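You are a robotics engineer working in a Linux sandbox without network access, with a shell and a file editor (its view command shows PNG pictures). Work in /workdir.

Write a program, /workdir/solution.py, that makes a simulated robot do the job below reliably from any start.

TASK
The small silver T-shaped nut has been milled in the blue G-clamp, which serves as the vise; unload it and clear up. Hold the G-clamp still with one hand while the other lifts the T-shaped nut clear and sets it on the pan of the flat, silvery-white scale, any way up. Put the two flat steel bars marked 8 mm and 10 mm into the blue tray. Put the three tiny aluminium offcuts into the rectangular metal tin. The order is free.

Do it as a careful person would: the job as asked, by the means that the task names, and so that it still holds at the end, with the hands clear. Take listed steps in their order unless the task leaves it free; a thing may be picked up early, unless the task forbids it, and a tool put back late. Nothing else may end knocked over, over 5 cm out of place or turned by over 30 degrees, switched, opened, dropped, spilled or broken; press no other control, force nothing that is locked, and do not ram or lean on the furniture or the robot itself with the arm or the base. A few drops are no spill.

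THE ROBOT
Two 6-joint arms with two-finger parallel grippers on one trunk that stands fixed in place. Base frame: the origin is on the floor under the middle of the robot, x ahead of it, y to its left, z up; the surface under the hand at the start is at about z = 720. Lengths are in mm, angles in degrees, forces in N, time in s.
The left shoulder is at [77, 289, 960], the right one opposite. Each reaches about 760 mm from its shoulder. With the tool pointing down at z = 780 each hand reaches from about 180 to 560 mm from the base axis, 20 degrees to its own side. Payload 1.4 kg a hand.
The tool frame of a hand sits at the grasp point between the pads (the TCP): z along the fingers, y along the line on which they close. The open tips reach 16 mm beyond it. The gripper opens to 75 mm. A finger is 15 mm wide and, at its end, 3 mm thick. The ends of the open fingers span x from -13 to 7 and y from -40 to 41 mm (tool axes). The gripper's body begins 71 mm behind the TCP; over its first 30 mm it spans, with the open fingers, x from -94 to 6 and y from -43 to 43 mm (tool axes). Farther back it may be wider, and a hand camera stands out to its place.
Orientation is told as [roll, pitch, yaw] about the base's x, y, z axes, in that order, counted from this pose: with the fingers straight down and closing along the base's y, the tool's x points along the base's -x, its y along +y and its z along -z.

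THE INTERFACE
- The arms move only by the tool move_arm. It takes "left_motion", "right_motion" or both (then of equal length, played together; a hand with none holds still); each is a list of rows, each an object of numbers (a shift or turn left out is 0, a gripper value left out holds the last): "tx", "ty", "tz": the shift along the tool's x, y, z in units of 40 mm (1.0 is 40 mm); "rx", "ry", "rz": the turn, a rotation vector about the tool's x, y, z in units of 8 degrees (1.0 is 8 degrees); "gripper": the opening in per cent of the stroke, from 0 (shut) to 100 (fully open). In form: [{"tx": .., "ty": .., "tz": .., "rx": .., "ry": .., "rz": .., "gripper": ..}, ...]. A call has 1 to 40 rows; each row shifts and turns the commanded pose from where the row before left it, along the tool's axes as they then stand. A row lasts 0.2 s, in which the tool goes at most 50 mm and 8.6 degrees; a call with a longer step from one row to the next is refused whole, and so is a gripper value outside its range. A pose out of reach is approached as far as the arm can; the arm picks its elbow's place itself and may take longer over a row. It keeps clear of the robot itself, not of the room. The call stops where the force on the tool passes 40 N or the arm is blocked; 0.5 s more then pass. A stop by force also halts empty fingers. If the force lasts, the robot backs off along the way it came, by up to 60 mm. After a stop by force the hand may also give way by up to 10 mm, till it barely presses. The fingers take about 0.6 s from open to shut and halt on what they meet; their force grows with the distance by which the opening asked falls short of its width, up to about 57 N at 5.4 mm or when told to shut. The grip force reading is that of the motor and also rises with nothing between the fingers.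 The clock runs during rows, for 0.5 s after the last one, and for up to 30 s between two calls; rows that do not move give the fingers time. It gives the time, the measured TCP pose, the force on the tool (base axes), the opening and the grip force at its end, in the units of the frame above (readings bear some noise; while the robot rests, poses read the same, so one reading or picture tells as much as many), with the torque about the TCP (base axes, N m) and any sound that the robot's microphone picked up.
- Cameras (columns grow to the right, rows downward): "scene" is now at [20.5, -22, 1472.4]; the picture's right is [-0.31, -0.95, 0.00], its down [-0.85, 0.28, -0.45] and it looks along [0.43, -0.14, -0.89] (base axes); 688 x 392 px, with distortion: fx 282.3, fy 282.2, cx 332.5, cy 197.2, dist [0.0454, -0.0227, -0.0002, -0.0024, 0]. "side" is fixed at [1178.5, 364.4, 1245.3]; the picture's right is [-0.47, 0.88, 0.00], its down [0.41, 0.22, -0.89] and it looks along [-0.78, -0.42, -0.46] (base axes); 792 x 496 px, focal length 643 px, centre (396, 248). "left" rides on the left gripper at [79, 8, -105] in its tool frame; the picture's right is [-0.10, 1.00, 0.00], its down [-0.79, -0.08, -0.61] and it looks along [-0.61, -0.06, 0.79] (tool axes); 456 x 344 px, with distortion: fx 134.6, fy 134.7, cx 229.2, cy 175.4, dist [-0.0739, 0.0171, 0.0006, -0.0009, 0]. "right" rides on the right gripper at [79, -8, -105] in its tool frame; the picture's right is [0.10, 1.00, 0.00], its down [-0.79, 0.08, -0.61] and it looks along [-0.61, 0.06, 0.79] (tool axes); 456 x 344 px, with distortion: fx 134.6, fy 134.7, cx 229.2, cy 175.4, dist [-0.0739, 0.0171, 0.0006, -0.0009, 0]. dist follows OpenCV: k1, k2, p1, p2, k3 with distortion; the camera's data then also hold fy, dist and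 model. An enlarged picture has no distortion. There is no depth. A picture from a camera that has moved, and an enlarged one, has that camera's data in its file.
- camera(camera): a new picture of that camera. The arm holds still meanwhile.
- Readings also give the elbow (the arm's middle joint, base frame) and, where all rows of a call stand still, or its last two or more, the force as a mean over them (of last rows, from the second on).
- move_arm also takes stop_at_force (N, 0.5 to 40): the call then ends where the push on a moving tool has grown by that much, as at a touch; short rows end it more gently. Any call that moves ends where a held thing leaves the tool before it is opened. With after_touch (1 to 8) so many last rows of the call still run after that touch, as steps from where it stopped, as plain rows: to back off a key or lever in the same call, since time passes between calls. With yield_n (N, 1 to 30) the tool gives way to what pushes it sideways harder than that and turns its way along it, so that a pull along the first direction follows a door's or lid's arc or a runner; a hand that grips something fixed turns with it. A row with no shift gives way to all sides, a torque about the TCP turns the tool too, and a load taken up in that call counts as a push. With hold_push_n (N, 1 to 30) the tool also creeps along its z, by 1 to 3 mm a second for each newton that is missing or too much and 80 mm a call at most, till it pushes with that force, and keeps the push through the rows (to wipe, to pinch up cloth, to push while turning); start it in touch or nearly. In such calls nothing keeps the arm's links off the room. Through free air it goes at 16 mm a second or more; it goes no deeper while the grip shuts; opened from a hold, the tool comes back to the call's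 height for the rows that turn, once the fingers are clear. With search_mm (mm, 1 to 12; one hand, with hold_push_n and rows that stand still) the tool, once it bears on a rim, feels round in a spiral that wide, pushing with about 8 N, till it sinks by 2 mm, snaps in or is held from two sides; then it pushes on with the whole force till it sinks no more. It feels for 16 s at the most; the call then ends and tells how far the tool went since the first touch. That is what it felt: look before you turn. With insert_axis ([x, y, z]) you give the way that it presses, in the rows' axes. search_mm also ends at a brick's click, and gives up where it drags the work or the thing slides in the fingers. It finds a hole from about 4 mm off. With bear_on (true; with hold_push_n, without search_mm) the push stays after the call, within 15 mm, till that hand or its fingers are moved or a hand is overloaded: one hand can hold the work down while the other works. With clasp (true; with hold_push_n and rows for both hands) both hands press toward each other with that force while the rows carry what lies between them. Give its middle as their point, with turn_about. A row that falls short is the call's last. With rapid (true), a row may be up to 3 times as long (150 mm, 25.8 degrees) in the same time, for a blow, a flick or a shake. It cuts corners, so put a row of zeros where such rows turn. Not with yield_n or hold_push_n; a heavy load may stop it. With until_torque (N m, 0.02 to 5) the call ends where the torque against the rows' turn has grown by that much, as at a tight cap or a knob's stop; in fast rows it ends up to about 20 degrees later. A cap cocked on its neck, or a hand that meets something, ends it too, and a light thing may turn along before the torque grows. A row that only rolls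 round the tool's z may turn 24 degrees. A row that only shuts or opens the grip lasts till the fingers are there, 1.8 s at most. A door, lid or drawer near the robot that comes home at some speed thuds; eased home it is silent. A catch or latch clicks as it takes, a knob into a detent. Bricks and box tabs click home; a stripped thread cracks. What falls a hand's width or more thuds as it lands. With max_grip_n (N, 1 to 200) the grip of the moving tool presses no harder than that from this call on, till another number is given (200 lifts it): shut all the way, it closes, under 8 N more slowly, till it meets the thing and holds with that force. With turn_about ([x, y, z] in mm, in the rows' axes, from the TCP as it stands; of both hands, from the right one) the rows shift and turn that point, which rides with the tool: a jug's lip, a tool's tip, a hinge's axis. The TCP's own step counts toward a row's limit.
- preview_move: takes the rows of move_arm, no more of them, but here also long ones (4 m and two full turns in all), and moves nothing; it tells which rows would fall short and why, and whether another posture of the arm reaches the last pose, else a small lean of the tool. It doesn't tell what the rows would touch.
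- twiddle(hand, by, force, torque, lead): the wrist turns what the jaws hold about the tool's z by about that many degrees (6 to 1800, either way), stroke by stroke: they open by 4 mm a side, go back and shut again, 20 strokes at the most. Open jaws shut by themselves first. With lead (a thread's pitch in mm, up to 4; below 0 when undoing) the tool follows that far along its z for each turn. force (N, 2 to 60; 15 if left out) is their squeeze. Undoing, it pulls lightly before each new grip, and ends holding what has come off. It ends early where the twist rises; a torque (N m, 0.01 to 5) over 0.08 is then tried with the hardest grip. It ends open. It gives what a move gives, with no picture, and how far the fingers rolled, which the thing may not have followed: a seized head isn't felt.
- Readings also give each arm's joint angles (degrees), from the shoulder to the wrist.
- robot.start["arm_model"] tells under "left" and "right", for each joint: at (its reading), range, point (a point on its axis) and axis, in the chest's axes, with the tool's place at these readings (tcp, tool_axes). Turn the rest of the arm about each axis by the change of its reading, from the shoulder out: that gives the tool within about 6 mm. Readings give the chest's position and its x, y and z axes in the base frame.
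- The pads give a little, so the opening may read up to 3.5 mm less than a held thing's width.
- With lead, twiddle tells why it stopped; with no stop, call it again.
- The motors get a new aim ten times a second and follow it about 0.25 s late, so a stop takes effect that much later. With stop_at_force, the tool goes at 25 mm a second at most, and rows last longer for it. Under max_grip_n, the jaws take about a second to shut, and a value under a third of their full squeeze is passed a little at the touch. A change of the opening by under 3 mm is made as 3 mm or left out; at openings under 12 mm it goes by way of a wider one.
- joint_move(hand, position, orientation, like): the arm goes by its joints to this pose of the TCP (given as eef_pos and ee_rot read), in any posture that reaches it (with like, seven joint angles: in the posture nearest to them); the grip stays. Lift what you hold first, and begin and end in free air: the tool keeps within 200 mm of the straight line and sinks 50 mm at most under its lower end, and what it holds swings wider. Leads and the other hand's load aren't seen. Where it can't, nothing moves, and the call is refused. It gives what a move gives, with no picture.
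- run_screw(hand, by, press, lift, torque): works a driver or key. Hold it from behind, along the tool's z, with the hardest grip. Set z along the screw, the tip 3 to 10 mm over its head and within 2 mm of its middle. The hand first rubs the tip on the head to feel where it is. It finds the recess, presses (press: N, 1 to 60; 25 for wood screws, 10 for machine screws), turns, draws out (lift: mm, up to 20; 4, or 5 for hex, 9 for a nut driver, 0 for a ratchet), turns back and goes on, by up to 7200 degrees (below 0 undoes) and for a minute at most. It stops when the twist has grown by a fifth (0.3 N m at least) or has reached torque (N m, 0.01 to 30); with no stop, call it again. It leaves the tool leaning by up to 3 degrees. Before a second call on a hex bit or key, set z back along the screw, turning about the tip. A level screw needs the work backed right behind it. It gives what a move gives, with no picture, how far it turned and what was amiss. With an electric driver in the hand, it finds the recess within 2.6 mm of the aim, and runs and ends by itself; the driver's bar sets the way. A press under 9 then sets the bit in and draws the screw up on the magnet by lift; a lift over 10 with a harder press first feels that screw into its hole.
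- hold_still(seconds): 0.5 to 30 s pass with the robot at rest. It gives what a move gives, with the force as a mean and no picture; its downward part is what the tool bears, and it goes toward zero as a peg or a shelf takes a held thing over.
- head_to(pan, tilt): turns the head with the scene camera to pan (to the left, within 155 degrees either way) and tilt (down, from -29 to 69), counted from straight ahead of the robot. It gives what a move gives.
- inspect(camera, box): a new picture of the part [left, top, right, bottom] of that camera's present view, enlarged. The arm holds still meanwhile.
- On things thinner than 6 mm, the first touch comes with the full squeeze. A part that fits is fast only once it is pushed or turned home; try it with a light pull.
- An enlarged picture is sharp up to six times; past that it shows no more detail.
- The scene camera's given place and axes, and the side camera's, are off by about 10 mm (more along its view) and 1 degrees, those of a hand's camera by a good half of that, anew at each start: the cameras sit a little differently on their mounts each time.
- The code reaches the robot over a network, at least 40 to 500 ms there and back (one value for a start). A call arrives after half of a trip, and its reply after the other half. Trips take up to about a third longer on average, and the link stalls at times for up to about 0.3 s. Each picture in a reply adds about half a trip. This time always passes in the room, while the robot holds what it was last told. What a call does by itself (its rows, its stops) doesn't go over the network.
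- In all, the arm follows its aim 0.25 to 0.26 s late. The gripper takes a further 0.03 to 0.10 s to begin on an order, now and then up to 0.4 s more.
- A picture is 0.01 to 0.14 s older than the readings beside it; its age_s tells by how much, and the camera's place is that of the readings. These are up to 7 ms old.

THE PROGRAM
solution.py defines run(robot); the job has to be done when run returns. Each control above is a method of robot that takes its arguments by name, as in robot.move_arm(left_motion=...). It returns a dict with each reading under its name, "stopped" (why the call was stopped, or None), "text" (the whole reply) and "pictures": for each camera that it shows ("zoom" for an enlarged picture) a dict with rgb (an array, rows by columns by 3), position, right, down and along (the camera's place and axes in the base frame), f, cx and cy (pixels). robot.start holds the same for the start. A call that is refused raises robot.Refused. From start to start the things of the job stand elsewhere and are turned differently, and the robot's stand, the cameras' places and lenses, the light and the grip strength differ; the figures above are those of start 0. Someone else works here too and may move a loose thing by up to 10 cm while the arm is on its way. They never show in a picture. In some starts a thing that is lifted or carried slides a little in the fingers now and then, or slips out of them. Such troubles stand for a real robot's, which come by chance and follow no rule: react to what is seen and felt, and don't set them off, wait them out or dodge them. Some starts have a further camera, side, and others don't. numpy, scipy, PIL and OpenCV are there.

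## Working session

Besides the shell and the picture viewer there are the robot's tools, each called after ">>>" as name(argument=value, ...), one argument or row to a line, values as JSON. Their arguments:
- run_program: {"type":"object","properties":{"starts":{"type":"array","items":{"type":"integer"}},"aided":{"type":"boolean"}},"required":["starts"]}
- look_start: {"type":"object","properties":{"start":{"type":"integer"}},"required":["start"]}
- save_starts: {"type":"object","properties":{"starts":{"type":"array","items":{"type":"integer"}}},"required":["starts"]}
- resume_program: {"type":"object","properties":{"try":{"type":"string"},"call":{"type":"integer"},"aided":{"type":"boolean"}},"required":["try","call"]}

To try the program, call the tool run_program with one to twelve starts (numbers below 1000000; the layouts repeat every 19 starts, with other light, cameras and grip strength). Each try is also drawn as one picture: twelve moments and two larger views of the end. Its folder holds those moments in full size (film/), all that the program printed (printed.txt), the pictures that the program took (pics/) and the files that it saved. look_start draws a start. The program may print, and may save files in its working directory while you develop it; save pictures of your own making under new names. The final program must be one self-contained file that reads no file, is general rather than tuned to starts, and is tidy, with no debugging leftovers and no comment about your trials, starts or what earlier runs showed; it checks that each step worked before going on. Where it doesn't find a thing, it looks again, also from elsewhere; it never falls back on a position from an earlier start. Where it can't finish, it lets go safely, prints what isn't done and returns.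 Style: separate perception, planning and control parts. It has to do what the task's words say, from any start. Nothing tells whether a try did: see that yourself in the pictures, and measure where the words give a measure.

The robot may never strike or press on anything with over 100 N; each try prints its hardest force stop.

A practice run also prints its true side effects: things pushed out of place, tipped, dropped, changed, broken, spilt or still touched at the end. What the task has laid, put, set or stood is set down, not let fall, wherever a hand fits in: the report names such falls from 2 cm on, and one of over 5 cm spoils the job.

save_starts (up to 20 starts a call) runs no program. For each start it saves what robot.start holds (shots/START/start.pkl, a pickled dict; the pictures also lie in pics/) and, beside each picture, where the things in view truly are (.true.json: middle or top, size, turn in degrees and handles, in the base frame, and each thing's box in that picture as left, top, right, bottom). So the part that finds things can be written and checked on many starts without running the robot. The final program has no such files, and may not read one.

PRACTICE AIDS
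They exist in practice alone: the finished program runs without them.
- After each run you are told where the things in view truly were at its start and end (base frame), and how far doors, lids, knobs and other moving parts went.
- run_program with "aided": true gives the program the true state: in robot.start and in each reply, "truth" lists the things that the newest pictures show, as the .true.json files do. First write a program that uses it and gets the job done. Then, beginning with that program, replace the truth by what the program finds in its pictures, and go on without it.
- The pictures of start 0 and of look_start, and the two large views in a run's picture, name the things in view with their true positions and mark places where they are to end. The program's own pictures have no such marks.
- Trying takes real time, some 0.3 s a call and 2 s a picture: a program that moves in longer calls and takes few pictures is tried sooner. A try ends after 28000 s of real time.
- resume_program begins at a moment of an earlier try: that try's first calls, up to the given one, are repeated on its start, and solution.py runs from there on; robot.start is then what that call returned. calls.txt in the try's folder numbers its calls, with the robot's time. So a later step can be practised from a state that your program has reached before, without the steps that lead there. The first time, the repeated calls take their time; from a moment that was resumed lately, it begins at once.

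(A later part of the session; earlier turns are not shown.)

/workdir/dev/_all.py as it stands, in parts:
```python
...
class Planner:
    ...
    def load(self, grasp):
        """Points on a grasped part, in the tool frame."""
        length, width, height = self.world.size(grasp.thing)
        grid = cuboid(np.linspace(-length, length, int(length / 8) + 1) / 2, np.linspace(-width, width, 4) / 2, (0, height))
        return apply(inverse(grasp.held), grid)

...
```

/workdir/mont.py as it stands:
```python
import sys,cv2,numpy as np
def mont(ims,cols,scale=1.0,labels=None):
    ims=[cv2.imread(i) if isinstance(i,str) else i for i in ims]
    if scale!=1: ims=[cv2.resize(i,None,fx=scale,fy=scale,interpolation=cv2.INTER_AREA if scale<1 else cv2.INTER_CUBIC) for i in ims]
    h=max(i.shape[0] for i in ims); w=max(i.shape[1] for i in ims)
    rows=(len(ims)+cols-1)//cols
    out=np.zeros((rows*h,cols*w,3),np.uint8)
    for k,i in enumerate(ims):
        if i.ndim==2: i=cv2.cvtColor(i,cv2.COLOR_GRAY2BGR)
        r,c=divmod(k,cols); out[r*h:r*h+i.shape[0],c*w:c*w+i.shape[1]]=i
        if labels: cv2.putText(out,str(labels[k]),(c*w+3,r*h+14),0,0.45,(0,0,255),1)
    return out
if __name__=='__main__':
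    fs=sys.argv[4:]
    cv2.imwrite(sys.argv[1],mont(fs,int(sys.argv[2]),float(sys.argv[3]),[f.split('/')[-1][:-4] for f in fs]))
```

```bash
cd /workdir; cat src/g_job.py
```

```text
class Hand:
    """An arm together with its error model: it moves to true poses, grips and takes pictures."""

    def __init__(self, arm, world, planner):
        self.arm, self.planner = arm, planner
        self.name, self.model = arm.hand, world.models[arm.hand]
        self.other, self.grasp, self.gripped_at, self.parked = None, None, None, False

    def tool(self):
        return self.model.tool(self.arm.reading)

    def travel(self, goal, opening=None):
        self.parked = False
        route = self.planner.route(self.name, self.tool(), goal, opening or self.arm.opening)
        self.arm.follow(self.model.reading(route), opening=opening, rest=2)

    def step(self, goal, stride=12.0):
        self.arm.follow([self.model.reading(goal)], stride)

    def rise(self):
        tool = self.tool()
        height = BENCH + TRAVEL_HEIGHT - lowest(tool, self.arm.opening)
        if height > 5:
            self.step(raised(tool, height), 15)

    def withdraw(self):
        """Let go and park; the other hand first backs off if it is in the way."""
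        if not self.parked:
            self.release()
            self.other.give_way()
            self.travel(self.model.tool(self.arm.kinematics.parking))
            self.arm.settle_parked()
            self.parked = True

    def give_way(self):
        if not self.parked:
            stop = self.planner.retreat(self.name, self.tool(), self.arm.opening, self.other.tool(), self.other.arm.opening)
            if stop is not None:
                if not self.carries():
                    self.release()
                self.travel(stop)

    def descend(self, goal, heights, leeway):
        """Sink to each height above a pose in turn, correcting for how the arm trails."""
        trim = np.zeros(3)
        for index, height in enumerate([*heights, heights[-1], heights[-1]]):
            self.step(pose(trim) @ raised(goal, height), 12 if height > 0 else 3)
            lack = (raised(goal, height) - self.tool())[:3, 3]
            trim += 0.4 * np.clip(lack, -3, 3)
            if lack[2] < -leeway - 8 or (index >= len(heights) - 1 and (height > 0 or lack[2] > -2)):
                break
        if -lack[2] > leeway:
            raise Trouble(f"the {self.name} hand met something on its way down")

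    def pinch(self, grasp):
        """Shut the fingers and make sure that something of about the right width is between them."""
        self.grasp, self.gripped_at = grasp, self.tool()
        self.arm.grip(0, LIGHT_GRIP if grasp.thing.shape is CLAMP else FULL_GRIP)
        if not min(grasp.width - 6, 10) < self.arm.opening < min(grasp.width + 9, grasp.opening - 4):
            self.release()
            raise Trouble(f"the {self.name} hand missed the {grasp.thing.shape.name}")
        self.grasp = grasp._replace(width=self.arm.opening)

    def carries(self):
        return self.grasp is not None and self.grasp.thing.shape is not CLAMP and self.arm.opening > 6

    def lower(self, goal):
        """Set the carried part down; one that has slid in the fingers may touch a little early."""
        self.descend(goal, [45, 18, 7, 0], 14)
        if not self.carries():
            raise Trouble(f"the {self.grasp.thing.shape.name} slipped")
        self.release()

    def drag(self, touch, shift):
        """Press lightly on a part's top, by commanding a pose below it, and draw the part along."""
        self.descend(touch, [40, 15, 3], 7)
        pressing = raised(touch, -PRESS_DEPTH)
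        for goal in (pressing, pose(shift) @ pressing, pose(shift) @ raised(touch, 15)):
            self.step(goal, 6)

    def put_back(self):
        self.travel(raised(self.gripped_at, TRAVEL_HEIGHT))
        self.lower(self.gripped_at)

    def put_down(self):
        tool = self.tool()
        self.lower(raised(tool, self.gripped_at[2, 3] - tool[2, 3]))

    def release(self):
        if self.grasp:
            opening, self.grasp = max(self.arm.opening, self.grasp.width) + 2 * RELEASE_SPARE + 2, None
            self.arm.grip(opening)

    def look(self, point, zooms):
        """Take pictures round a point, with both hands and what they carry masked out."""
        camera = inverse(self.tool() @ self.model.eye())
        views = [self.arm.picture(apply(camera, point), zoom) for zoom in zooms]
        for view in views:
            view.block([apply(camera, hull) for hand in (self, self.other) for hull in hand.hulls()])
        return views

    def hulls(self):
        pieces = Gripper.hulls(self.arm.opening)
        if self.carries():
            load = self.planner.load(self.grasp)
            pieces.append(load.mean(0) + 1.25 * (load - load.mean(0)))
        return [] if self.parked else [apply(self.tool(), piece) for piece in pieces]


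# ======================================================================================
# The job
# ======================================================================================

class Scout:
    """Looks round with the head's and the hands' cameras to keep the world up to date."""

    PANS = (0, 9, -9)
    # Turn, lean and distance of the hand for looks at one place from different sides.
    ANGLES = ((0.0, 0.1, 220), (0.7, 0.4, 270), (-0.7, 0.25, 320))
    CLOSE_ANGLES = ((-0.5, 0.3, 190), (0.5, 0.3, 190))
    GRID = cuboid((330, 500, 670), np.arange(-600, 601, 240), (BENCH,))

    def __init__(self, robot, hands, world, planner):
        self.head, self.hands, self.world, self.planner = Head(robot), hands, world, planner
        self.roots = np.array([hand.arm.kinematics.root for hand in hands.values()])
        self.pans = itertools.cycle(self.PANS)
        self.leads, self.measured, self.calibrated = {}, set(), set()

    def survey(self, wanted):
        """Build the world anew from the head's pictures, and note doubtful sightings as leads."""
        for hand in self.hands.values():
            self.measure_fingertips(hand)
            hand.withdraw()
        views = self.head.pictures(next(self.pans), self.roots)
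        self.world.forget()
        for shape, count in wanted.items():
            candidates = self.world.candidates(views, [shape], World.REGION, count=3 + 2 * count) if count else []
            self.world.admit(views, candidates, count, SURE)
            self.leads[shape.name] = [np.append(trial.place[:2], BENCH) for trial in candidates if trial.likeness > FAINT
                                      and self.world.free_spots(shape, BENCH, trial.place[None, :2])]
        self.world.map_clutter(views)

    def measure_fingertips(self, hand):
        if hand.name not in self.measured:
            if hand.arm.opening < Gripper.STROKE - 1:
                hand.arm.grip(Gripper.STROKE)
            if self.world.calibrate_mount(hand.arm.picture(apply(inverse(hand.arm.mount), 10 * Z), 3.0)):
                self.measured.add(hand.name)

    def calibrate(self):
        """Learn each arm's errors by looking at the large parts from three postures."""
        large = [self.world.frame(thing)[:3, 3] for thing in self.world.things if thing.shape.radius > 50]
        if len(large) < 2:
            raise Trouble("too little was found on the bench")
        for hand in reversed(self.hands.values()):
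            if hand.name not in self.calibrated:
                hand.other.withdraw()
                arm = hand.arm.kinematics
                first, second = sorted(large, key=lambda point: np.linalg.norm(point - arm.root))[:2]
                for point, turn, lean in (((first + second) / 2, 0, 0.1), (first, -0.9, 0.3), (np.mean(large, 0), 0.5, 0.7)):
                    hand.travel(self.planner.viewpoint(hand.name, point, turn * arm.side, lean, 280, 0.3))
                    self.measure_fingertips(hand)
                    self.world.observe(hand.look(point, [1.6, 2.6]))
                self.calibrated.add(hand.name)

    def confirm(self, hand, thing, point, zooms):
        """Correct the world with a close look, and make sure that a part and its neighbours have not moved."""
        views = hand.look(point, zooms)
        fit, eye = self.world.observe(views), apply(hand.tool(), hand.model.eye()[:3, 3])
        for seen, support in fit.support.items():
            if support < 0.33 and fit.extent[seen] > 10 and self.world.in_sight(seen, eye) > 0.35:
                if seen is thing or (seen.level == BENCH and self.world.shows_elsewhere(views, seen)):
                    raise Trouble(f"the {seen.shape.name} is not where it was")

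    def look_for(self, hand, shapes, point, reach, least, angles):
        """Look at a place from one side after another until a part is found there."""
        small, sights = shapes[0].radius < 50, []
        for angle in angles:
            views = self.visit(hand, point, angle)
            thing = self.world.find_near(views, shapes, point, reach, least)
            if thing and (not small or self.verify(thing, least, hand)):
                return thing
            sights.append(self.world.strange_sight(views[-1]))
        fallen = self.world.find_fallen(sights, shapes, point) if small and len(sights) > 1 else []
        return next((thing for thing in fallen if self.verify(thing, least, hand)), None)

    def visit(self, hand, point, angle):
        hand.other.withdraw()
        hand.travel(self.planner.viewpoint(hand.name, point, *angle))
        views = hand.look(point, [1.6, 3.0])
        self.world.observe(views)
        return views

    def nearest_hand(self, point):
        return self.hands[HANDS[np.linalg.norm((self.roots - point)[:, :2], axis=1).argmin()]]

    def verify(self, thing, least, hand=None):
        """Keep a small part only if it looks right from close by; one that lies askew must do so from two sides."""
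        point, likenesses = self.world.spot(thing), []
        self.world.belief.loosen(thing.prop, [4, 0.1, 0.1])
        for angle in self.CLOSE_ANGLES:
            views = self.visit(hand or self.nearest_hand(point), point, angle)
            likenesses.append(self.world.likeness(views, thing, self.world.belief.mean))
            if likenesses[-1] > least and self.world.settle(thing):
                return True
        if np.mean(likenesses) < least:
            self.world.things.remove(thing)
        return thing in self.world.things

    def recover(self, shapes, count, point):
        """Take a close look where a part went astray: it may have fallen and lie any way up."""
        for thing in self.world.loose(shapes[0]):
            if np.linalg.norm(self.world.spot(thing) - point) < 120:
                self.verify(thing, LIKELY)
        if len(self.world.loose(shapes[0])) < count:
            self.look_for(self.nearest_hand(point), shapes, point, 140, LIKELY, self.ANGLES)

    def search(self, shapes):
        """Look for a part where the head saw something like it, in the holders and then all over."""
        holders = [self.world.spot(holder) for holder in self.world.holders()]
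        for point in self.leads[shapes[0].name][:3] + holders + list(self.GRID):
            hand = self.nearest_hand(point)
            if np.linalg.norm((hand.arm.kinematics.root - point)[:2]) < 730:
                if self.look_for(hand, shapes, point, 140, LIKELY, self.ANGLES[:1]):
                    return
        print(f"No {shapes[0].name} was found.")


class Job:
    """Puts the parts away one by one, and starts again from a fresh survey after any trouble."""

    ROUNDS = 14

    def __init__(self, robot):
        reply = robot.hold_still(seconds=0.5)
        arms = {name: Arm(robot, name, reply) for name in HANDS}
        self.world = World(arms)
        self.planner = Planner(self.world)
        self.hands = {name: Hand(arm, self.world, self.planner) for name, arm in arms.items()}
        for name, hand in self.hands.items():
            hand.other = self.hands[other_hand(name)]
        self.scout = Scout(robot, self.hands, self.world, self.planner)
        self.setbacks = (Trouble, robot.Refused, ValueError, IndexError)
        self.stowed = {goal: [] for goal in GOALS}
        self.last_seen, self.failures = {}, Counter()

    def run(self):
        for _ in range(self.ROUNDS):
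            self.attempt(self.work)
            self.make_safe()
            if not any(self.lacking(goal) and self.failures[goal] < 7 for goal in GOALS):
                break
        for goal in GOALS:
            name, holder = goal.shapes[0].name, goal.holder.name
            print(f"NOT DONE: {self.lacking(goal)} x {name} to the {holder}." if self.lacking(goal)
                  else f"Done: {goal.count} x {name} to the {holder}.")

    def attempt(self, action, *arguments):
        try:
            action(*arguments)
            return True
        except self.setbacks as trouble:
            print(f"Setback: {trouble}.")
            return False

    def lacking(self, goal):
        return goal.count - len(self.stowed[goal])

    def make_safe(self):
        """Put back what is carried, let go of everything, and bring both hands clear."""
        for hand in self.hands.values():
            for action in (hand.put_back, hand.put_down):
                if hand.carries():
                    self.attempt(action)
        highest_first = sorted(self.hands.values(), key=lambda hand: -hand.tool()[2, 3])
        for _ in range(3):
            if all([self.attempt(hand.withdraw) for hand in highest_first]):
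                break

    def work(self):
        wanted = dict.fromkeys((SCALE, TRAY, CLAMP, TIN), 1)
        self.scout.survey(wanted | {goal.shapes[0]: self.lacking(goal) for goal in GOALS[::-1]})
        self.scout.calibrate()
        for shape in wanted:
            if not self.world.all(shape):
                self.scout.search([shape])
        for goal in GOALS:
            self.restock(goal)
        for goal, point in self.last_seen.items():
            self.scout.recover(goal.shapes, self.lacking(goal), point)
        for goal in sorted(GOALS, key=lambda goal: self.failures[goal] // 3):
            while self.lacking(goal) and self.failures[goal] < 7:
                self.failures[goal] += 1
                if not self.put_one_away(goal):
                    self.failures[goal] += 2
                    break
                self.failures[goal] -= 1

    def restock(self, goal):
        """Enter the parts that have been put away at their places in the holder."""
        self.world.things = [thing for thing in self.world.things if not thing.stowed or thing.shape not in goal.shapes]
        for holder, (shape, local) in itertools.product(self.world.all(goal.holder), self.stowed[goal]):
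            self.world.stow(shape, holder, local)

    def put_one_away(self, goal):
        holder = self.world.first(goal.holder)
        if holder and not self.world.loose(goal.shapes[0]):
            self.scout.search(goal.shapes)
        loose = self.world.loose(goal.shapes[0]) if holder else []
        if goal in self.last_seen:
            loose.sort(key=lambda thing: np.linalg.norm(self.world.spot(thing) - self.last_seen[goal]))
        for thing in loose:
            if self.world.lies_in(thing, holder):
                self.note_stowed(thing, holder, goal)
                return True
            plan = self.plan(thing, holder, goal)
            if plan:
                self.carry_out(plan, goal)
                return True
            print(f"No way was found to take the {thing.shape.name} to the {holder.shape.name}.")
        if loose:
            self.draw_out(loose[0], goal)
        return False

    def draw_out(self, thing, goal):
        """Move a part that can't be gripped where it lies, and start again from there."""
        drag = best_of(self.planner.drag(name, thing) for name in HANDS)
        if drag:
            hand, touch = self.hands[drag.hand], partial(self.planner.tool, drag)
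            self.last_seen[goal] = self.world.spot(thing) + drag.shift
            hand.other.withdraw()
            hand.arm.grip(0, LIGHT_GRIP)
            hand.travel(self.planner.standoff(hand.name, touch(), thing))
            self.scout.confirm(hand, thing, self.world.spot(thing), [1.7, 3.4])
            hand.drag(touch(), drag.shift)
            raise Trouble(f"the {thing.shape.name} had to be drawn into the open")

    def plan(self, thing, holder, goal):
        """The nut is moved while the clamp is held, unless it is out of the clamp already."""
        if thing.shape not in NUT:
            return self.planner.plan(thing, holder, goal)
        clamp = self.world.first(CLAMP)
        plan = clamp and self.planner.plan_with_hold(thing, holder, goal, clamp)
        if clamp and not plan and clamp.outside(self.world.belief.mean, self.world.frame(thing)[:3, 3]) > 0:
            return self.planner.plan(thing, holder, goal)
        return plan

    def carry_out(self, plan, goal):
        hand, thing = self.hands[plan.grasp.hand], plan.grasp.thing
        helper = hand.other
        if plan.hold:
            hand.withdraw()
            self.take(helper, plan.hold)
            self.world.belief.loosen(plan.hold.thing.place, [3, 3, 0.05])
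            self.world.belief.loosen(thing.place, [1.5, 1.5, 0.03])
        else:
            helper.withdraw()
        try:
            self.take(hand, plan.grasp)
            self.world.things.remove(thing)
            hand.rise()
            if plan.hold and self.planner.arm_gap(helper.name, helper.tool()[None], plan.hold.opening,
                                                  self.planner.onward(plan), plan.grasp.opening).min() < 12:
                helper.withdraw()
            holder = self.deliver(hand, plan.drop, goal)
        finally:
            self.last_seen[goal] = np.append(apply(hand.tool(), 12 * Z)[:2], BENCH)
        self.check_stowed(hand, plan.grasp, holder, goal)
        if plan.hold:
            helper.withdraw()

    def take(self, hand, grasp):
        """Come down on a part with two looks on the way, and grip it."""
        thing, tool = grasp.thing, partial(self.planner.tool, grasp)
        point = apply(tool(), 12 * Z)
        hand.travel(self.planner.standoff(hand.name, tool(), thing), grasp.opening)
        self.scout.confirm(hand, thing, point, [1.7, 3.4])
        hand.descend(tool(), [16 + (CLAMP if thing.shape in NUT else thing.shape).size[2]], 15)
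        self.scout.confirm(hand, thing, point, [2.2])
        hand.descend(tool(), [16, 7, 0], 7)
        hand.pinch(grasp)

    def deliver(self, hand, drop, goal):
        """Carry a part to its holder and set it down; after trouble, find the holder again and plan anew."""
        holder = drop.thing
        for _ in range(3):
            if drop.cost < BARRED and self.attempt(self.set_down, hand, drop):
                return holder
            if not hand.carries():
                raise Trouble(f"the {goal.shapes[0].name} was lost on the way")
            hand.rise()
            holder = self.find_again(hand, holder, goal)
            drop = self.planner.drop(hand.grasp, holder, goal)
        raise Trouble(f"the {goal.shapes[0].name} could not be set down")

    def set_down(self, hand, drop):
        tool = partial(self.planner.tool, drop)
        hand.travel(raised(tool(), TRAVEL_HEIGHT))
        self.scout.confirm(hand, drop.thing, apply(tool(), self.planner.load(hand.grasp).mean(0)), [1.5])
        hand.lower(tool())

    def find_again(self, hand, holder, goal):
        self.world.things.remove(holder)
        self.restock(goal)
        holder = self.scout.look_for(hand, [holder.shape], self.world.frame(holder)[:3, 3], 130, LIKELY, Scout.ANGLES[::-1])
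        if not holder:
            raise Trouble(f"the {goal.holder.name} is not to be seen")
        self.restock(goal)
        return holder

    def check_stowed(self, hand, grasp, holder, goal):
        """Draw back from a part that has been set down, and see that it lies in its holder."""
        frame = hand.tool() @ inverse(grasp.held)
        expected = self.world.stow(grasp.thing.shape, holder, inverse(self.world.frame(holder)) @ frame)
        standoff = self.planner.standoff(hand.name, hand.tool(), expected)
        self.world.things.remove(expected)
        hand.step(standoff, 15)
        views = hand.look(frame[:3, 3], [1.7, 3.4])
        self.world.observe(views)
        trial = self.world.try_thing(views, expected.shape, place_of(frame), expected.level)
        thing = next(iter(self.world.admit(views, [trial], 1, 0.4)), None)
        thing = thing or self.scout.look_for(hand, goal.shapes, frame[:3, 3], 35, 0.4, Scout.ANGLES[:2])
        if not thing or not self.world.lies_in(thing, holder):
            raise Trouble(f"the {expected.shape.name} was not seen in the {holder.shape.name}")
        self.note_stowed(thing, holder, goal)

    def note_stowed(self, thing, holder, goal):
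        thing.stowed = True
        self.last_seen.pop(goal, None)
        self.stowed[goal].append((thing.shape, inverse(self.world.frame(holder)) @ self.world.frame(thing)))


def run(robot):
    Job(robot).run()
```

```bash
cd /workdir; cat dev/solution_dev.py dev/dbg.py dev/drop.py dev/sum.sh dev/lib.py; ls runs/024_start2031 runs/024_start2035 | head -40
```

```text
import sys
sys.path.insert(0, '/workdir/dev')
import dbg


def run(robot):
    dbg.main(robot)
"""Development wrapper: logs calls, draws overlays, compares with truth."""
from lib import *
import lib, traceback, builtins
G=lib.__dict__
S=dict(t=0,truth={},n=0,job=None)
def log(*a):
    with open('dbg.txt','a') as f: builtins.print('[%d %.0fs]'%(S['n'],S['t']),*a,file=f)
def slim(r):
    r=dict(r)
    if r.get('pictures'): r['pictures']={c:dict(p,rgb=cv2.imencode('.png',p['rgb'])[1] if 0 else None) for c,p in r['pictures'].items()}
    return r
class Rec2:
    def __init__(s,robot):
        s.r=robot;s.start=robot.start;s.Refused=robot.Refused;s.log=[('start',{},robot.start)];s.note(robot.start)
    def note(s,r):
        S['t']=r.get('time_s',S['t']);S['last']=r
        if r.get('truth'):
            T=r['truth'];S['truth']=T
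    def __getattr__(s,n):
        def f(**k):
            try: r=getattr(s.r,n)(**k)
            except s.Refused as e:
                log('REFUSED',n,e);raise
            S['n']+=1;s.note(r);s.log.append((n,k,slim(r)))
            if r.get('stopped'): log('STOPPED',n,r['stopped'])
            for line in r['text'].split('\n'):
                if any(w in line.lower() for w in ('sound','heard','microphone','left the','fell','short')): log('TEXT',n,line[:200])
            return r
        return f
def truths():
    T=S['truth'];out=[]
    if isinstance(T,dict): T=[t for v in T.values() for t in (v if isinstance(v,list) else [v])]
    for t in T:
        if isinstance(t,dict) and t.get('name') in SH and 'centre' in t: out.append(t)
    return out
def err(W,th):
    f=W.frame(th);c=[t for t in truths() if SH[t['name']].name==th.shape.name]
    if not c: return ''
    t=min(c,key=lambda t:np.linalg.norm(np.array(t['centre'][:2])-f[:2,3]));_,m=truth_state(t);d=W.belief.mean[th.slot[:6]]-m
    if np.hypot(*d[:2])>120: return ''
    per=np.pi/2 if th.shape in OFFCUT else th.shape.period
    return '(%.1f %.1f %.0f°)'%(d[0],d[1],degrees((d[2]+per/2)%per-per/2))
def wrapm(cls,name,before=None,after=None):
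    old=getattr(cls,name)
    def new(s,*a,**k):
        if before: before(s,*a,**k)
        r=old(s,*a,**k)
        if after: after(s,r,*a,**k)
        return r
    setattr(cls,name,new)
def ob(W,fit,views,*a,**k):
    cv2.imwrite('ob_%03d.jpg'%S['n'],mont([overlay(v,W.things,W.belief.mean,W.locate,1.5) if W.things else v.rgb for v in views],3),[1,85])
    log('observe',views[0].camera,' '.join('%s %.2f/%d%s'%(t.shape.name,fit.support[t],fit.extent[t],err(W,t)) for t in fit.support if fit.extent[t]>3))
wrapm(World,'observe',after=ob)
def rest(t):
    return ''.join('#%d'%g.index(t.shape) for g in (OFFCUT,NUT,BAR) if t.shape in g and g.index(t.shape))+('' if t.level==BENCH else '@%d'%(t.level-BENCH))
def ad(W,r,views,cands,wanted,least):
    if cands: log('admit',views[0].camera,cands[0].thing.shape.name,'want',wanted,'cands',' '.join('%.2f%s'%(c.likeness,rest(c.thing)) for c in cands[:wanted+3]),'->',' '.join('%s%s%s'%(W.belief.mean[t.slot[:2]].round(),rest(t),err(W,t)) for t in r))
    if views[0].camera!='scene': cv2.imwrite('ad_%03d.jpg'%S['n'],mont([overlay(v,W.things,W.belief.mean,W.locate,1.5) if W.things else v.rgb for v in views],3),[1,85])
wrapm(World,'admit',after=ad)
wrapm(World,'calibrate_mount',after=lambda W,r,v:log('tips',v.camera,r))
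wrapm(World,'shows_elsewhere',after=lambda W,r,v,t:log('elsewhere',t.shape.name,r))
wrapm(Hand,'withdraw',before=lambda H:H.parked or log(' park',H.name))
wrapm(Planner,'retreat',after=lambda P,r,h,*a:r is None or log('GIVE WAY',h,r[:3,3].round()))
wrapm(Scout,'verify',after=lambda S_,r,t,*a:log('verify',t.shape.name,rest(t),r,err(S_.world,t),'rise %.0f tilt %.0f'%(S_.world.rise(t),degrees(np.hypot(*S_.world.belief.mean[t.prop[1:]])))))
wrapm(World,'find_fallen',before=lambda W,s,sh,p:log('fallen search',sh[0].name))
wrapm(Hand,'drag',before=lambda H,t,s:log('DRAG',H.name,t[:3,3].round(),s.round()))
def gr(A,r,o,*a,**k): log('grip',A.hand,'%.0f -> %.1f'%(o,A.opening),'force',S['last'].get(A.hand+'_grasp_force'))
wrapm(Arm,'grip',after=gr)
def st(H,r,goal,*a,**k):
    T=H.tool();log('  step',H.name,'to',goal[:3,3].round(1),'err',(T[:3,3]-goal[:3,3]).round(1),'ang %.1f'%degrees(apart(T,goal)[1]),'open %.1f'%H.arm.opening)
wrapm(Hand,'step',after=st)
def tv(H,r,goal,*a,**k):
    T=H.tool();log(' travel',H.name,'to',goal[:3,3].round(1),'err',(T[:3,3]-goal[:3,3]).round(1),'open %.1f'%H.arm.opening)
wrapm(Hand,'travel',after=tv)
def desc(W,g):
    T=W.frame(g.thing)@g.local;K=W.models[g.hand].kinematics;y=g.local[:3,1];sk=degrees(wrap(4*np.arctan2(y[1],y[0]))/4)
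    return '%s %s c%.1f l%d r%d s%d m%d o%d w%d'%(g.thing.shape.name,g.hand,g.cost,degrees(np.arcsin(T[2,0])),degrees(np.arcsin(T[2,1])),sk,degrees(K.margin(T)),g.opening,g.width)
wrapm(Job,'take',before=lambda J,h,g,*a,**k:log('TAKE',desc(J.world,g)))
wrapm(Job,'set_down',before=lambda J,h,d,*a,**k:log('SET',d.thing.shape.name,'c%.1f'%d.cost,(d.local@inverse(h.grasp.held))[:3,3].round()))
def att(J,action,*a):
    try:
        action(*a);return True
    except J.setbacks as e:
        pr('Setback: %s.'%e)
        if not isinstance(e,Trouble): log(traceback.format_exc())
        return False
Job.attempt=att
def pr(*a): log('PRINT',*a);builtins.print(*a)
G['print']=pr
def main(robot,keep=True):
    R=Rec2(robot);t0=time.time()
    try: G['run'](R)
    except BaseException:
        log(traceback.format_exc());builtins.print(traceback.format_exc()[-900:])
    import resource;log('END cpu %.0f real %.0f mem %d'%(time.process_time(),time.time()-t0,resource.getrusage(0).ru_maxrss/1000))
    if keep: pickle.dump(R.log,open('log.pkl','wb'))
def probe(H,grasp):
    if grasp.thing.shape is CLAMP: return
    A=H.arm;goal=H.planner.tool(grasp);f0=S['last'][H.name+'_wrist_force'][2];c0=A.command;out=[]
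    for k in range(1,9):
        A.send(A.rows_to(raised(A.command,-1.5))+[{'tz':0.0}]);f=S['last'][H.name+'_wrist_force'][2]
        out.append('%.1f/%.0f'%(lowest(H.tool(),A.opening)-grasp.thing.level,f-f0))
        if f-f0>7: break
    log('PROBE',grasp.thing.shape.name,H.name,'lean %d'%degrees(grasp.lean),goal[:2,3].round(),' '.join(out))
    H.step(raised(goal,6));H.descend(goal,[0],7)
if os.path.exists('/workdir/dev/PROBE'): wrapm(Hand,'pinch',before=probe)
if os.path.exists('/workdir/dev/DROP'): exec(open('/workdir/dev/drop.py').read())
# practice only: let parts fall next to other things, to get pictures of awkward poses
MODE=open('/workdir/dev/DROP').read().split()
RNG=np.random.default_rng();BUD=Counter();_deliver=Job.deliver
def deliver(J,hand,drop,goal):
    name=goal.shapes[0].name;W=J.world
    if BUD[name]>={'offcut':int(MODE[1]),'bar':int(MODE[2]),'nut':int(MODE[3])}[name]: return _deliver(J,hand,drop,goal)
    BUD[name]+=1;tool=hand.tool();load=J.planner.load(hand.grasp);mid=apply(tool,load.mean(0))
    for _ in range(200):
        if name=='nut': target=mid[:2]+RNG.uniform(-22,22,2)
        else:
            other=RNG.choice([t for t in W.things if t.shape.radius>50]+W.all(CLAMP)*2)
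            p=other.points(W.belief.mean,other.shape.outline.point);target=p[RNG.integers(len(p)),:2]
            target=target+unit(target-W.frame(other)[:2,3])*RNG.uniform(0,22 if name=='bar' else 8)
        T=pose(np.append(target-mid[:2],0))@tool
        if np.linalg.norm(target-mid[:2])<230 and 300<target[0]<640 and hand.model.kinematics.margin(hand.model.reading(T))>.1: break
    else: T=tool
    if name=='nut': hand.step(T)
    else: hand.travel(T)
    hand.arm.grip(75);hand.grasp=None;J.scout.dropped=name;log('DROPPED',name,target.round())
    raise Trouble('test drop')
Job.deliver=deliver
_work=Job.work
def work(J):
    name=getattr(J.scout,'dropped',None)
    if name:
        J.failures=Counter();goal=[g for g in GOALS if g.shapes[0].name==name][0];p=J.last_seen[goal];h=J.scout.nearest_hand(p);J.scout.dropped=None;n0=S['n']
        for a in (Scout.ANGLES+Scout.CLOSE_ANGLES if MODE[0]=='data' else Scout.ANGLES[:1]): J.scout.visit(h,p,a)
        c=[t for t in truths() if SH[t['name']].name==name]
        t=min(c,key=lambda t:np.linalg.norm(np.array(t['centre'][:2])-p[:2])) if c else None
        log('DATA',n0,S['n'],name,p[:2].round(),t and {k:t[k] for k in ('centre','yaw','tilt','foot_top_z')})
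        if MODE[0]=='data': pickle.dump((n0,S['n'],name,p,t,J.world),open('data_%03d.pkl'%S['n'],'wb'))
    _work(J)
Job.work=work
Job.ROUNDS=24
if MODE[0]=='data':
    def search(Sc,shapes,last_seen=None):
        return None if last_seen is None else Sc.look_for(Sc.nearest_hand(last_seen),shapes,last_seen,140,LIKELY,Sc.ANGLES[:1])
    Scout.search=search
    def work(J,_w=work):
        try: _w(J)
        except Trouble: raise
        else: J.failures=Counter({g:9 for g in GOALS})
    Job.work=work
    _pa=Job.put_one_away
    def pa(J,goal):
        r=_pa(J,goal)
        if not r:
            J.stowed[goal].append((goal.shapes[0],pose((300,0,0))));J.last_seen.pop(goal,None);log('GIVEN UP');return True
        return r
    Job.put_one_away=pa
for f in "$@"; do echo "== $f"; grep "DATA\|PRINT\|TAKE\|verify\|DRAG\|fallen s\|END\|Error" $f/dbg.txt | awk '/DATA/{n=1} n' | grep -v "test drop\|Done:" | sed "s/'//g; s/centre: //; s/foot_top_z: //; s/PRINT Setback: //; s/^\[\([0-9]*\) [0-9]*s\]/\1/" | cut -c1-110; done
import sys,glob,pickle,time,os
sys.path.insert(0,'/workdir')
from mont import mont
_src=''.join(open(f).read() for f in sorted(glob.glob('/workdir/src/*.py')))

if not os.path.exists('/workdir/dev/_all.py') or open('/workdir/dev/_all.py').read()!=_src: open('/workdir/dev/_all.py','w').write(_src)
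exec(compile(_src,'/workdir/dev/_all.py','exec'))
np.set_printoptions(precision=2,suppress=True,linewidth=190)
def load(run):
    L=pickle.load(open(f'/workdir/runs/{run}/log.pkl','rb'));files=sorted(f for f in glob.glob(f'/workdir/runs/{run}/pics/*.png') if not f.split('/')[-1].startswith('000'))
    files=iter(files)
    for i,(n,k,r) in enumerate(L):
        for c,p in (r.get('pictures') or {}).items():
            if i and p['rgb'] is None: p['rgb']=cv2.imread(next(files))[...,::-1].copy()
    return L
def edgeim(v):
    im=v.rgb[...,::-1].copy();p=np.round(v.points).astype(int);im[p[:,1],p[:,0]]=(0,0,255);return im
SH={'g clamp':CLAMP,'t-slot nut':NUT[0],'steel parallel':BAR[0],'hardware tray':TRAY,'offcut tin':TIN,'aluminium offcut':OFFCUT[0],'parts scale':SCALE}
def truth_state(t):
    s=SH[t['name']];yaw=radians(t['yaw']);size=list(t['size'])
    if s is NUT[0] or (s is OFFCUT[0] and size[0]<size[1]): yaw+=np.pi/2;size[:2]=size[1::-1]
    return s,np.r_[t['centre'][:2],yaw,size]
def all_truth(start):
    import json
    th={}
    for f in glob.glob(f'/workdir/shots/{start%19}/pics/*.true.json'):
        for t in json.load(open(f))['things']:
            if t['name']=='parts scale pan':
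                a=radians(t['yaw']);t=dict(name='parts scale',centre=list(np.round(np.array(t['top'])+18*np.array([np.sin(a),-np.cos(a),0]))[:2])+[729.],size=[170,220,18],yaw=t['yaw'])
            if t['name'] in SH: th[(t['name'],tuple(t['centre']))]=t
    if not any(k[0]=='parts scale' for k in th):
        c=[t for t in th.values() if t['name']=='g clamp'][0];a=radians(c['yaw']);th[1]=dict(name='parts scale',centre=list(np.array(c['centre'])+about(Z,a)@[-40,-350,0]),size=[170,220,18],yaw=c['yaw'])
    return list(th.values())
def overlay(v,things,mean,locate,s=1,occ=None):
    im=cv2.resize(v.rgb[...,::-1],None,fx=s,fy=s,interpolation=cv2.INTER_CUBIC)
    tr=Trace(v,things,things if occ is None else occ,mean,locate)
    if len(tr.owner):
        _,_,f=tr.measure(mean,0)
        for u,k in zip(tr.pixels(mean),f): cv2.circle(im,tuple(np.round(((u+.5)*s-.5)*8).astype(int)),6,(0,255,0) if k>0 else (0,0,255),-1,cv2.LINE_AA,3)
    return im
class Rec:
    def __init__(s,robot):
        s.r=robot;s.start=robot.start;s.Refused=robot.Refused;s.log=[('start',{},robot.start)]
    def __getattr__(s,n):
        def f(**k):
            r=getattr(s.r,n)(**k);s.log.append((n,k,r));return r
        return f
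    def save(s): pickle.dump(s.log,open('log.pkl','wb'))
def rpy(T): return [float(a) for a in Rotation.from_matrix(T[:3,:3]@DOWN).as_euler('xyz',degrees=True)]

class Stub:
    def __init__(s,st,h):
        s.kinematics=Kinematics(st['chest position'],h);s.mount=inverse(read_pose(st,h))@View(st['pictures'][h],h).given
def stub_world(st): return World({h:Stub(st,h) for h in HANDS})

def true_world(n):
    st=pickle.load(open(f'/workdir/shots/{n%19}/start.pkl','rb'));W=stub_world(st)
    for t in all_truth(n):
        s,m=truth_state(t);W.things.append(Thing(s,W.belief.add([*m,0,0,0],[.1]*6+[0]*3)))
    W.clutter=cKDTree(np.array([[0,0.]]));return W
runs/024_start2031:
ad_064.jpg
ad_084.jpg
ad_104.jpg
ad_146.jpg
ad_149.jpg
ad_152.jpg
ad_157.jpg
ad_162.jpg
ad_165.jpg
ad_168.jpg
ad_173.jpg
ad_176.jpg
ad_179.jpg
ad_184.jpg
ad_187.jpg
ad_190.jpg
ad_195.jpg
ad_198.jpg
ad_201.jpg
ad_206.jpg
ad_209.jpg
ad_212.jpg
ad_217.jpg
ad_220.jpg
ad_223.jpg
ad_234.jpg
ad_243.jpg
ad_252.jpg
ad_362.jpg
ad_383.jpg
ad_434.jpg
ad_493.jpg
ad_549.jpg
ad_584.jpg
calls.txt
dbg.txt
film
film.png
log.pkl
```

```bash
cd /workdir; grep -n -E "^\[?(30[0-9]|31[0-9]|32[0-2]) " runs/024_start2031/dbg.txt | cut -c1-260 | head -50; head -5 runs/024_start2031/dbg.txt | cut -c1-200
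```

```text
244:[301 504s] admit scene scale want 1 cands 0.90 0.38 0.34 0.33 -> [ 410. -488.](-0.4 -4.5 -1°)
245:[301 504s] admit scene tray want 1 cands 0.87 0.63 -1.00 -1.00 -> [ 360. -301.](0.8 -3.4 -1°)
246:[301 504s] admit scene clamp want 1 cands 0.92 0.36 0.29 0.24 -> [ 454. -139.](3.6 -5.6 -1°)
247:[301 504s] admit scene tin want 1 cands 0.95 0.43 0.32 0.32 -> [414. 210.](8.7 -3.2 -0°)
248:[301 504s] admit scene nut want 1 cands 0.89 0.44 0.44 0.34 -> [ 505. -152.](3.5 -5.9 -1°)
249:[301 504s] admit scene bar want 2 cands 1.12 0.91 0.52 0.35 0.25 -> [ 479. -301.](1.1 -4.9 -1°) [286. -75.](4.8 -2.2 -1°)
250:[302 519s]  travel right to [ 515.9 -304.4  819.1] err [ 2.9 -0.5  1.4] open 74.5
251:[304 519s] observe right scale 0.90/102(-1.2 -4.1 -1°) tray 0.94/69(0.0 -3.2 -1°) clamp 0.64/25(2.6 -5.2 -1°) nut 0.77/83(2.4 -5.5 -1°) bar 0.83/218(0.3 -4.6 -1°)
252:[305 523s]  travel right to [ 512.6 -280.3  819.1] err [-4.8 -0.6 -4. ] open 74.5
253:[307 523s] observe right scale 0.72/32(-1.0 -4.2 -1°) tray 0.90/70(-0.0 -3.2 -1°) clamp 0.65/192(2.4 -5.2 -1°) nut 0.62/98(2.3 -5.4 -1°) bar 0.80/185(0.1 -4.4 -1°)
254:[307 523s] verify bar  True (0.1 -4.4 -1°) rise 0 tilt 0
255:[307 523s] TAKE bar right c0.0 l-14 r0 s0 m62 o58 w34
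256:[308 527s]  travel right to [ 476.7 -301.1  841. ] err [ 1.  -0.  -0.1] open 58.6
257:[310 527s] observe right scale 0.74/47(-0.4 -4.6 -1°) tray 0.98/88(0.5 -3.5 -1°) clamp 0.59/227(3.1 -5.4 -1°) tin 0.45/15(7.7 -2.9 -0°) nut 0.73/158(2.9 -5.6 -1°) bar 0.70/156(0.6 -4.7 -1°)
258:[311 530s]   step right to [ 477.3 -301.4  764. ] err [-1.6 -0.8 -1. ] ang 0.5 open 58.6
259:[312 530s] observe right scale 0.78/18(-0.4 -4.6 -1°) tray 1.00/37(0.6 -3.5 -1°) clamp 0.63/75(3.1 -5.5 -1°) nut 0.64/64(3.0 -5.6 -1°) bar 0.90/70(0.7 -4.8 -1°)
260:[313 531s]   step right to [ 477.3 -301.4  755. ] err [-2.4  1.  -1.6] ang 0.5 open 58.6
261:[314 532s]   step right to [ 478.3 -301.8  746.6] err [-1.8 -0.5 -1.3] ang 0.3 open 58.6
262:[315 534s]   step right to [ 478.6 -301.4  739.9] err [-0.3  0.6 -0.3] ang 0.3 open 58.6
263:[316 535s] grip right 0 -> 34.0 force 58.0
264:[317 537s]   step right to [ 478.8 -300.2  809.3] err [-3.6  0.5 -5. ] ang 1.0 open 34.0
265:[318 539s] STOPPED move_arm stopped in row 6 (right hand): the held thing left the tool; the commanded pose is now the measured one
266:[318 539s] TEXT move_arm stopped in row 6 (right hand): the held thing left the tool; the commanded pose is now the measured one
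267:[318 539s] PRINT Setback: the right arm stopped in row 6 (right hand): the held thing left the tool; the commanded pose is now the measured one.
268:[318 539s]  park right
269:[319 541s] grip right 50 -> 50.4 force 0.1
270:[320 547s]  travel right to [  56.3 -554.1  996.8] err [0.8 0.5 2.8] open 50.4
[4 1s] tips left True
[4 1s]  park left
[5 8s]  travel left to [ 60.1 550.9 999.3] err [-1.4 -1.7  0.3] open 75.0
[7 9s] tips right True
[7 9s]  park right
```

```bash
cd /workdir; cat > /tmp/tt.py <<'E'
import pickle,sys,numpy as np
L=pickle.load(open(sys.argv[1]+'/log.pkl','rb'));name=sys.argv[2];last=None
for i,(n,k,r) in enumerate(L):
    T=r.get('truth')
    if not T: continue
    if isinstance(T,dict): T=[t for v in T.values() for t in (v if isinstance(v,list) else [v])]
    c=sorted({(tuple(t['centre']),t['yaw'],t.get('tilt')) for t in T if t.get('name')==name and 'centre' in t})
    if c and c!=last and (last is None or not set(c)<=set(last)): print(i,n,c);last=c
E
python3 /tmp/tt.py runs/024_start2031 'hardware tray'; python3 /tmp/tt.py runs/024_start2031 'steel parallel' | cut -c1-200| head -30; python3 mont.py /tmp/a.jpg 1 0.7 runs/024_start2031/ob_310.jpg runs/024_start2031/ob_312.jpg
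```

```text
0 start [((360.0, -298.0, 735.0), 0.0, 0)]
276 move_arm [((359.0, -298.0, 735.0), 0.0, 0)]
317 move_arm [((355.0, -298.0, 735.0), 0.0, 0)]
318 move_arm [((325.0, -294.0, 735.0), 0.0, 0)]
380 move_arm [((327.0, -295.0, 735.0), 0.0, 0)]
0 start [((281.0, -73.0, 725.0), 55.0, 0), ((492.0, -303.0, 724.0), 27.0, 0)]
115 move_arm [((281.0, -73.0, 725.0), 55.0, 0), ((493.0, -304.0, 724.0), 27.0, 0)]
116 move_arm [((281.0, -73.0, 725.0), 55.0, 0), ((490.0, -304.0, 786.0), 28.0, 2)]
117 move_arm [((281.0, -73.0, 725.0), 55.0, 0), ((467.0, -99.0, 781.0), 28.0, 2)]
118 move_arm [((281.0, -73.0, 725.0), 55.0, 0), ((465.0, -96.0, 738.0), 28.0, 9)]
273 move_arm [((281.0, -73.0, 725.0), 55.0, 0), ((465.0, -96.0, 738.0), 28.0, 10)]
274 move_arm [((281.0, -73.0, 725.0), 55.0, 0), ((463.0, -98.0, 792.0), 28.0, 10)]
275 move_arm [((281.0, -73.0, 725.0), 55.0, 0), ((447.0, -290.0, 789.0), 28.0, 10)]
276 move_arm [((281.0, -73.0, 725.0), 55.0, 0), ((478.0, -296.0, 724.0), 28.0, 0)]
317 move_arm [((281.0, -73.0, 725.0), 55.0, 0), ((474.0, -296.0, 787.0), 28.0, 1)]
318 move_arm [((281.0, -73.0, 725.0), 55.0, 0), ((470.0, -221.0, 724.0), 155.0, 0)]
351 move_arm [((281.0, -73.0, 725.0), 55.0, 0), ((470.0, -222.0, 724.0), 155.0, 0)]
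352 move_arm [((281.0, -73.0, 725.0), 55.0, 0), ((466.0, -223.0, 789.0), 155.0, 1)]
353 move_arm [((281.0, -73.0, 725.0), 55.0, 0), ((355.0, -295.0, 800.0), 179.0, 0)]
355 move_arm [((281.0, -73.0, 725.0), 55.0, 0), ((353.0, -296.0, 770.0), 179.0, 1)]
356 move_arm [((281.0, -73.0, 725.0), 55.0, 0), ((353.0, -296.0, 743.0), 179.0, 1)]
357 move_arm [((281.0, -73.0, 725.0), 55.0, 0), ((355.0, -296.0, 734.0), 179.0, 1)]
358 move_arm [((281.0, -73.0, 725.0), 55.0, 0), ((358.0, -296.0, 729.0), 179.0, 1)]
359 move_arm [((281.0, -73.0, 725.0), 55.0, 0), ((358.0, -296.0, 728.0), 179.0, 0)]
371 move_arm [((280.0, -72.0, 725.0), 55.0, 0), ((358.0, -296.0, 728.0), 179.0, 0)]
372 move_arm [((281.0, -72.0, 792.0), 55.0, 0), ((358.0, -296.0, 728.0), 179.0, 0)]
373 move_arm [((285.0, -287.0, 801.0), 90.0, 2), ((358.0, -296.0, 728.0), 179.0, 0)]
375 move_arm [((284.0, -291.0, 771.0), 90.0, 3), ((358.0, -296.0, 728.0), 179.0, 0)]
376 move_arm [((285.0, -291.0, 745.0), 90.0, 2), ((358.0, -296.0, 728.0), 179.0, 0)]
377 move_arm [((286.0, -291.0, 735.0), 90.0, 2), ((358.0, -296.0, 728.0), 179.0, 0)]
378 move_arm [((284.0, -293.0, 730.0), 90.0, 2), ((358.0, -296.0, 728.0), 179.0, 0)]
379 move_arm [((286.0, -294.0, 730.0), 90.0, 2), ((358.0, -296.0, 728.0), 179.0, 0)]
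380 move_arm [((287.0, -294.0, 729.0), 90.0, 0), ((360.0, -296.0, 728.0), 179.0, 0)]
```

View /tmp/a.jpg

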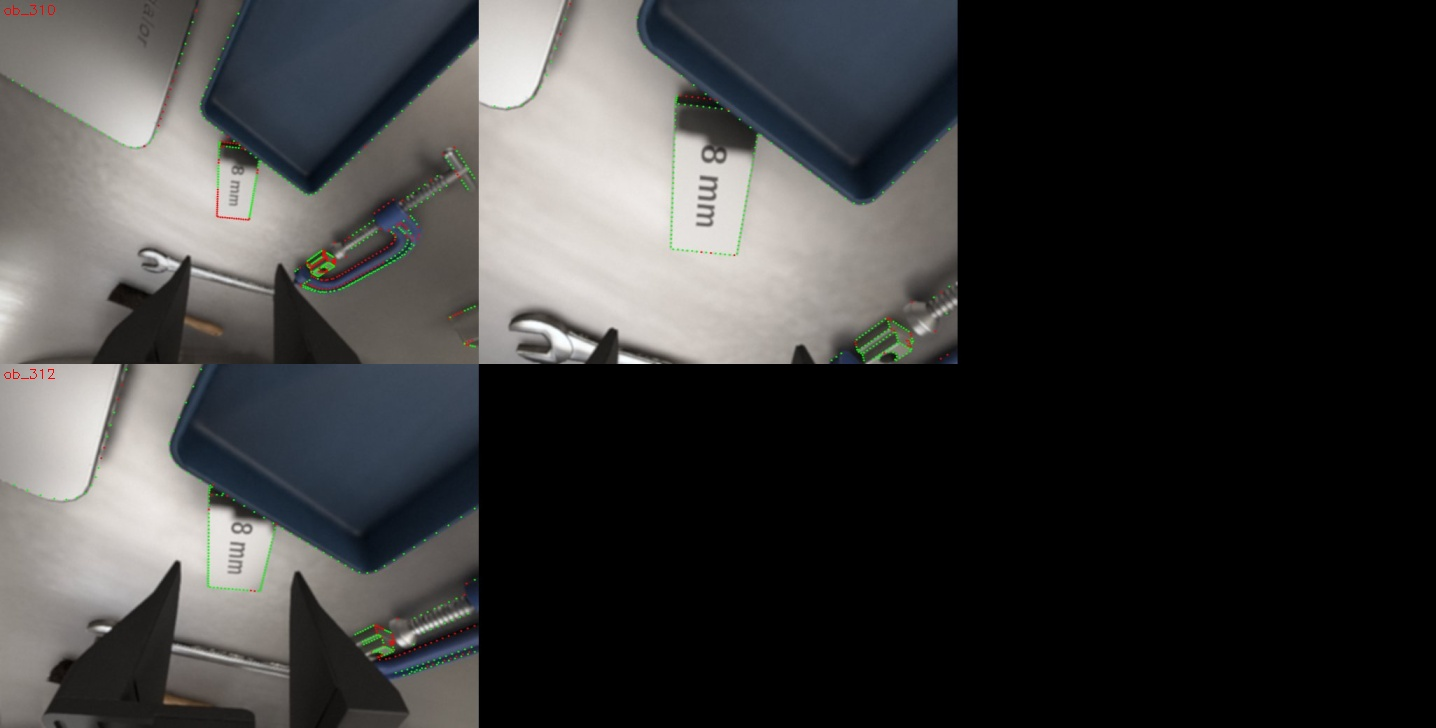

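```bash
cd /workdir; grep -n "" runs/024_start2035/dbg.txt | grep -E "admit|verify|PRINT|DATA|fallen|SET|DROPPED" | awk -F'[][ ]' '$2>330' | cut -c1-190 | tail -42
```

```text
317:[359 622s] admit right bar want 1 cands -0.00#1 -0.03#1 -0.05#1 -0.11 -> 
322:[364 642s] admit left bar want 1 cands 0.41 0.40#1 0.31#1 0.20 -> 
325:[367 647s] admit left bar want 1 cands 0.26 0.24#1 0.22#1 0.21 -> 
328:[370 652s] admit left bar want 1 cands 0.51#1 0.46 0.45 0.44 -> 
329:[370 652s] PRINT No bar was found.
354:[391 714s] DROPPED nut [ 537. -146.]
355:[391 714s] PRINT Setback: test drop.
363:[400 742s] DATA 397 400 nut [ 536. -147.] {'centre': [522.0, -127.0, 730.0], 'yaw': 91.0, 'tilt': 117, 'foot_top_z': [716.0, 744.0]}
366:[420 752s] admit scene scale want 1 cands 0.91 0.47 0.37 0.33 -> [ 458. -498.]
367:[420 752s] admit scene tray want 1 cands 0.89 0.46 -1.00 -1.00 -> [ 408. -314.](-1.5 -1.0 0°)
368:[420 752s] admit scene clamp want 1 cands 0.93 0.28 0.23 0.21 -> [ 501. -145.](-1.6 -1.7 -0°)
369:[420 752s] admit scene tin want 1 cands 0.96 0.46 0.35 0.30 -> [436. 270.](-1.2 -0.3 -0°)
370:[420 752s] admit scene nut want 1 cands 0.45 0.41 0.38 0.32 -> 
371:[420 752s] admit scene bar want 1 cands 0.43 0.32 0.30 0.07 -> 
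374:[423 772s] admit right nut want 1 cands 0.68#2 0.42#1 0.38 0.34#3 -> [ 522. -129.]#2(-0.2 -2.1 -180°)
377:[426 779s] verify nut #2 True (-0.1 -2.4 -180°) rise 0 tilt 0
380:[429 784s] admit right bar want 1 cands 0.32 0.28#1@18 0.22@18 0.18 -> 
383:[432 790s] admit right bar want 1 cands 1.04@4 0.44#1 0.33#1@4 0.33#1@4 -> [ 371. -314.]@4(-1.6 -0.6 0°)
386:[435 798s] verify bar @4 True (-1.7 -0.9 0°) rise 0 tilt 0
410:[459 879s] DROPPED nut [ 518. -132.]
411:[459 879s] PRINT Setback: test drop.
419:[468 908s] DATA 465 468 nut [ 518. -133.] {'centre': [487.0, -131.0, 733.0], 'yaw': -151.0, 'tilt': 90, 'foot_top_z': [720.0, 746.0]}
422:[488 918s] admit scene scale want 1 cands 0.96 0.40 0.34 0.34 -> [ 459. -498.]
423:[488 918s] admit scene tray want 1 cands 0.91 -1.00 -1.00 -1.00 -> [ 408. -313.](-1.7 -0.2 0°)
424:[488 918s] admit scene clamp want 1 cands 0.93 0.33 0.29 0.17 -> [ 501. -142.](-0.9 -0.8 -0°)
425:[488 918s] admit scene tin want 1 cands 0.91 0.39 0.33 0.31 -> [436. 272.](-1.1 2.2 -1°)
426:[488 918s] admit scene nut want 1 cands 0.45 0.39 0.36 0.34 -> 
429:[491 936s] admit right nut want 1 cands 0.64#4 0.44#1 0.35#1 0.33#2 -> [ 486. -131.]#4(-1.2 -0.2 179°)
432:[494 942s] verify nut #4 True (-0.9 -0.2 179°) rise 0 tilt 0
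433:[494 942s] PRINT No way was found to take the nut to the scale.
444:[504 974s] PRINT Setback: the nut had to be drawn into the open.
447:[521 984s] admit scene scale want 1 cands 0.93 0.38 0.31 0.30 -> [ 459. -498.]
448:[521 984s] admit scene tray want 1 cands 0.85 0.27 -1.00 -1.00 -> [ 409. -314.](-1.1 -0.8 0°)
449:[521 984s] admit scene clamp want 1 cands 0.85 0.27 0.26 0.22 -> [ 515. -158.](-1.1 -1.0 0°)
450:[521 984s] admit scene tin want 1 cands 0.91 0.41 0.33 0.30 -> [437. 272.](-0.5 1.8 -0°)
451:[521 984s] admit scene nut want 1 cands 0.78 0.38 0.37 0.32 -> [ 513. -158.](-0.6 -0.9 -1°)
456:[527 1003s] verify nut  True (-0.6 -0.6 -1°) rise 0 tilt 0
478:[549 1082s] SET scale c0.0 [-1. 18. 19.]
488:[559 1098s] admit right nut want 1 cands 0.82@18 -> [ 457. -478.]@18(-1.5 -1.4 -0°)
494:[565 1119s] PRINT Done: 3 x offcut to the tin.
495:[565 1119s] PRINT Done: 2 x bar to the tray.
496:[565 1119s] PRINT Done: 1 x nut to the scale.
```

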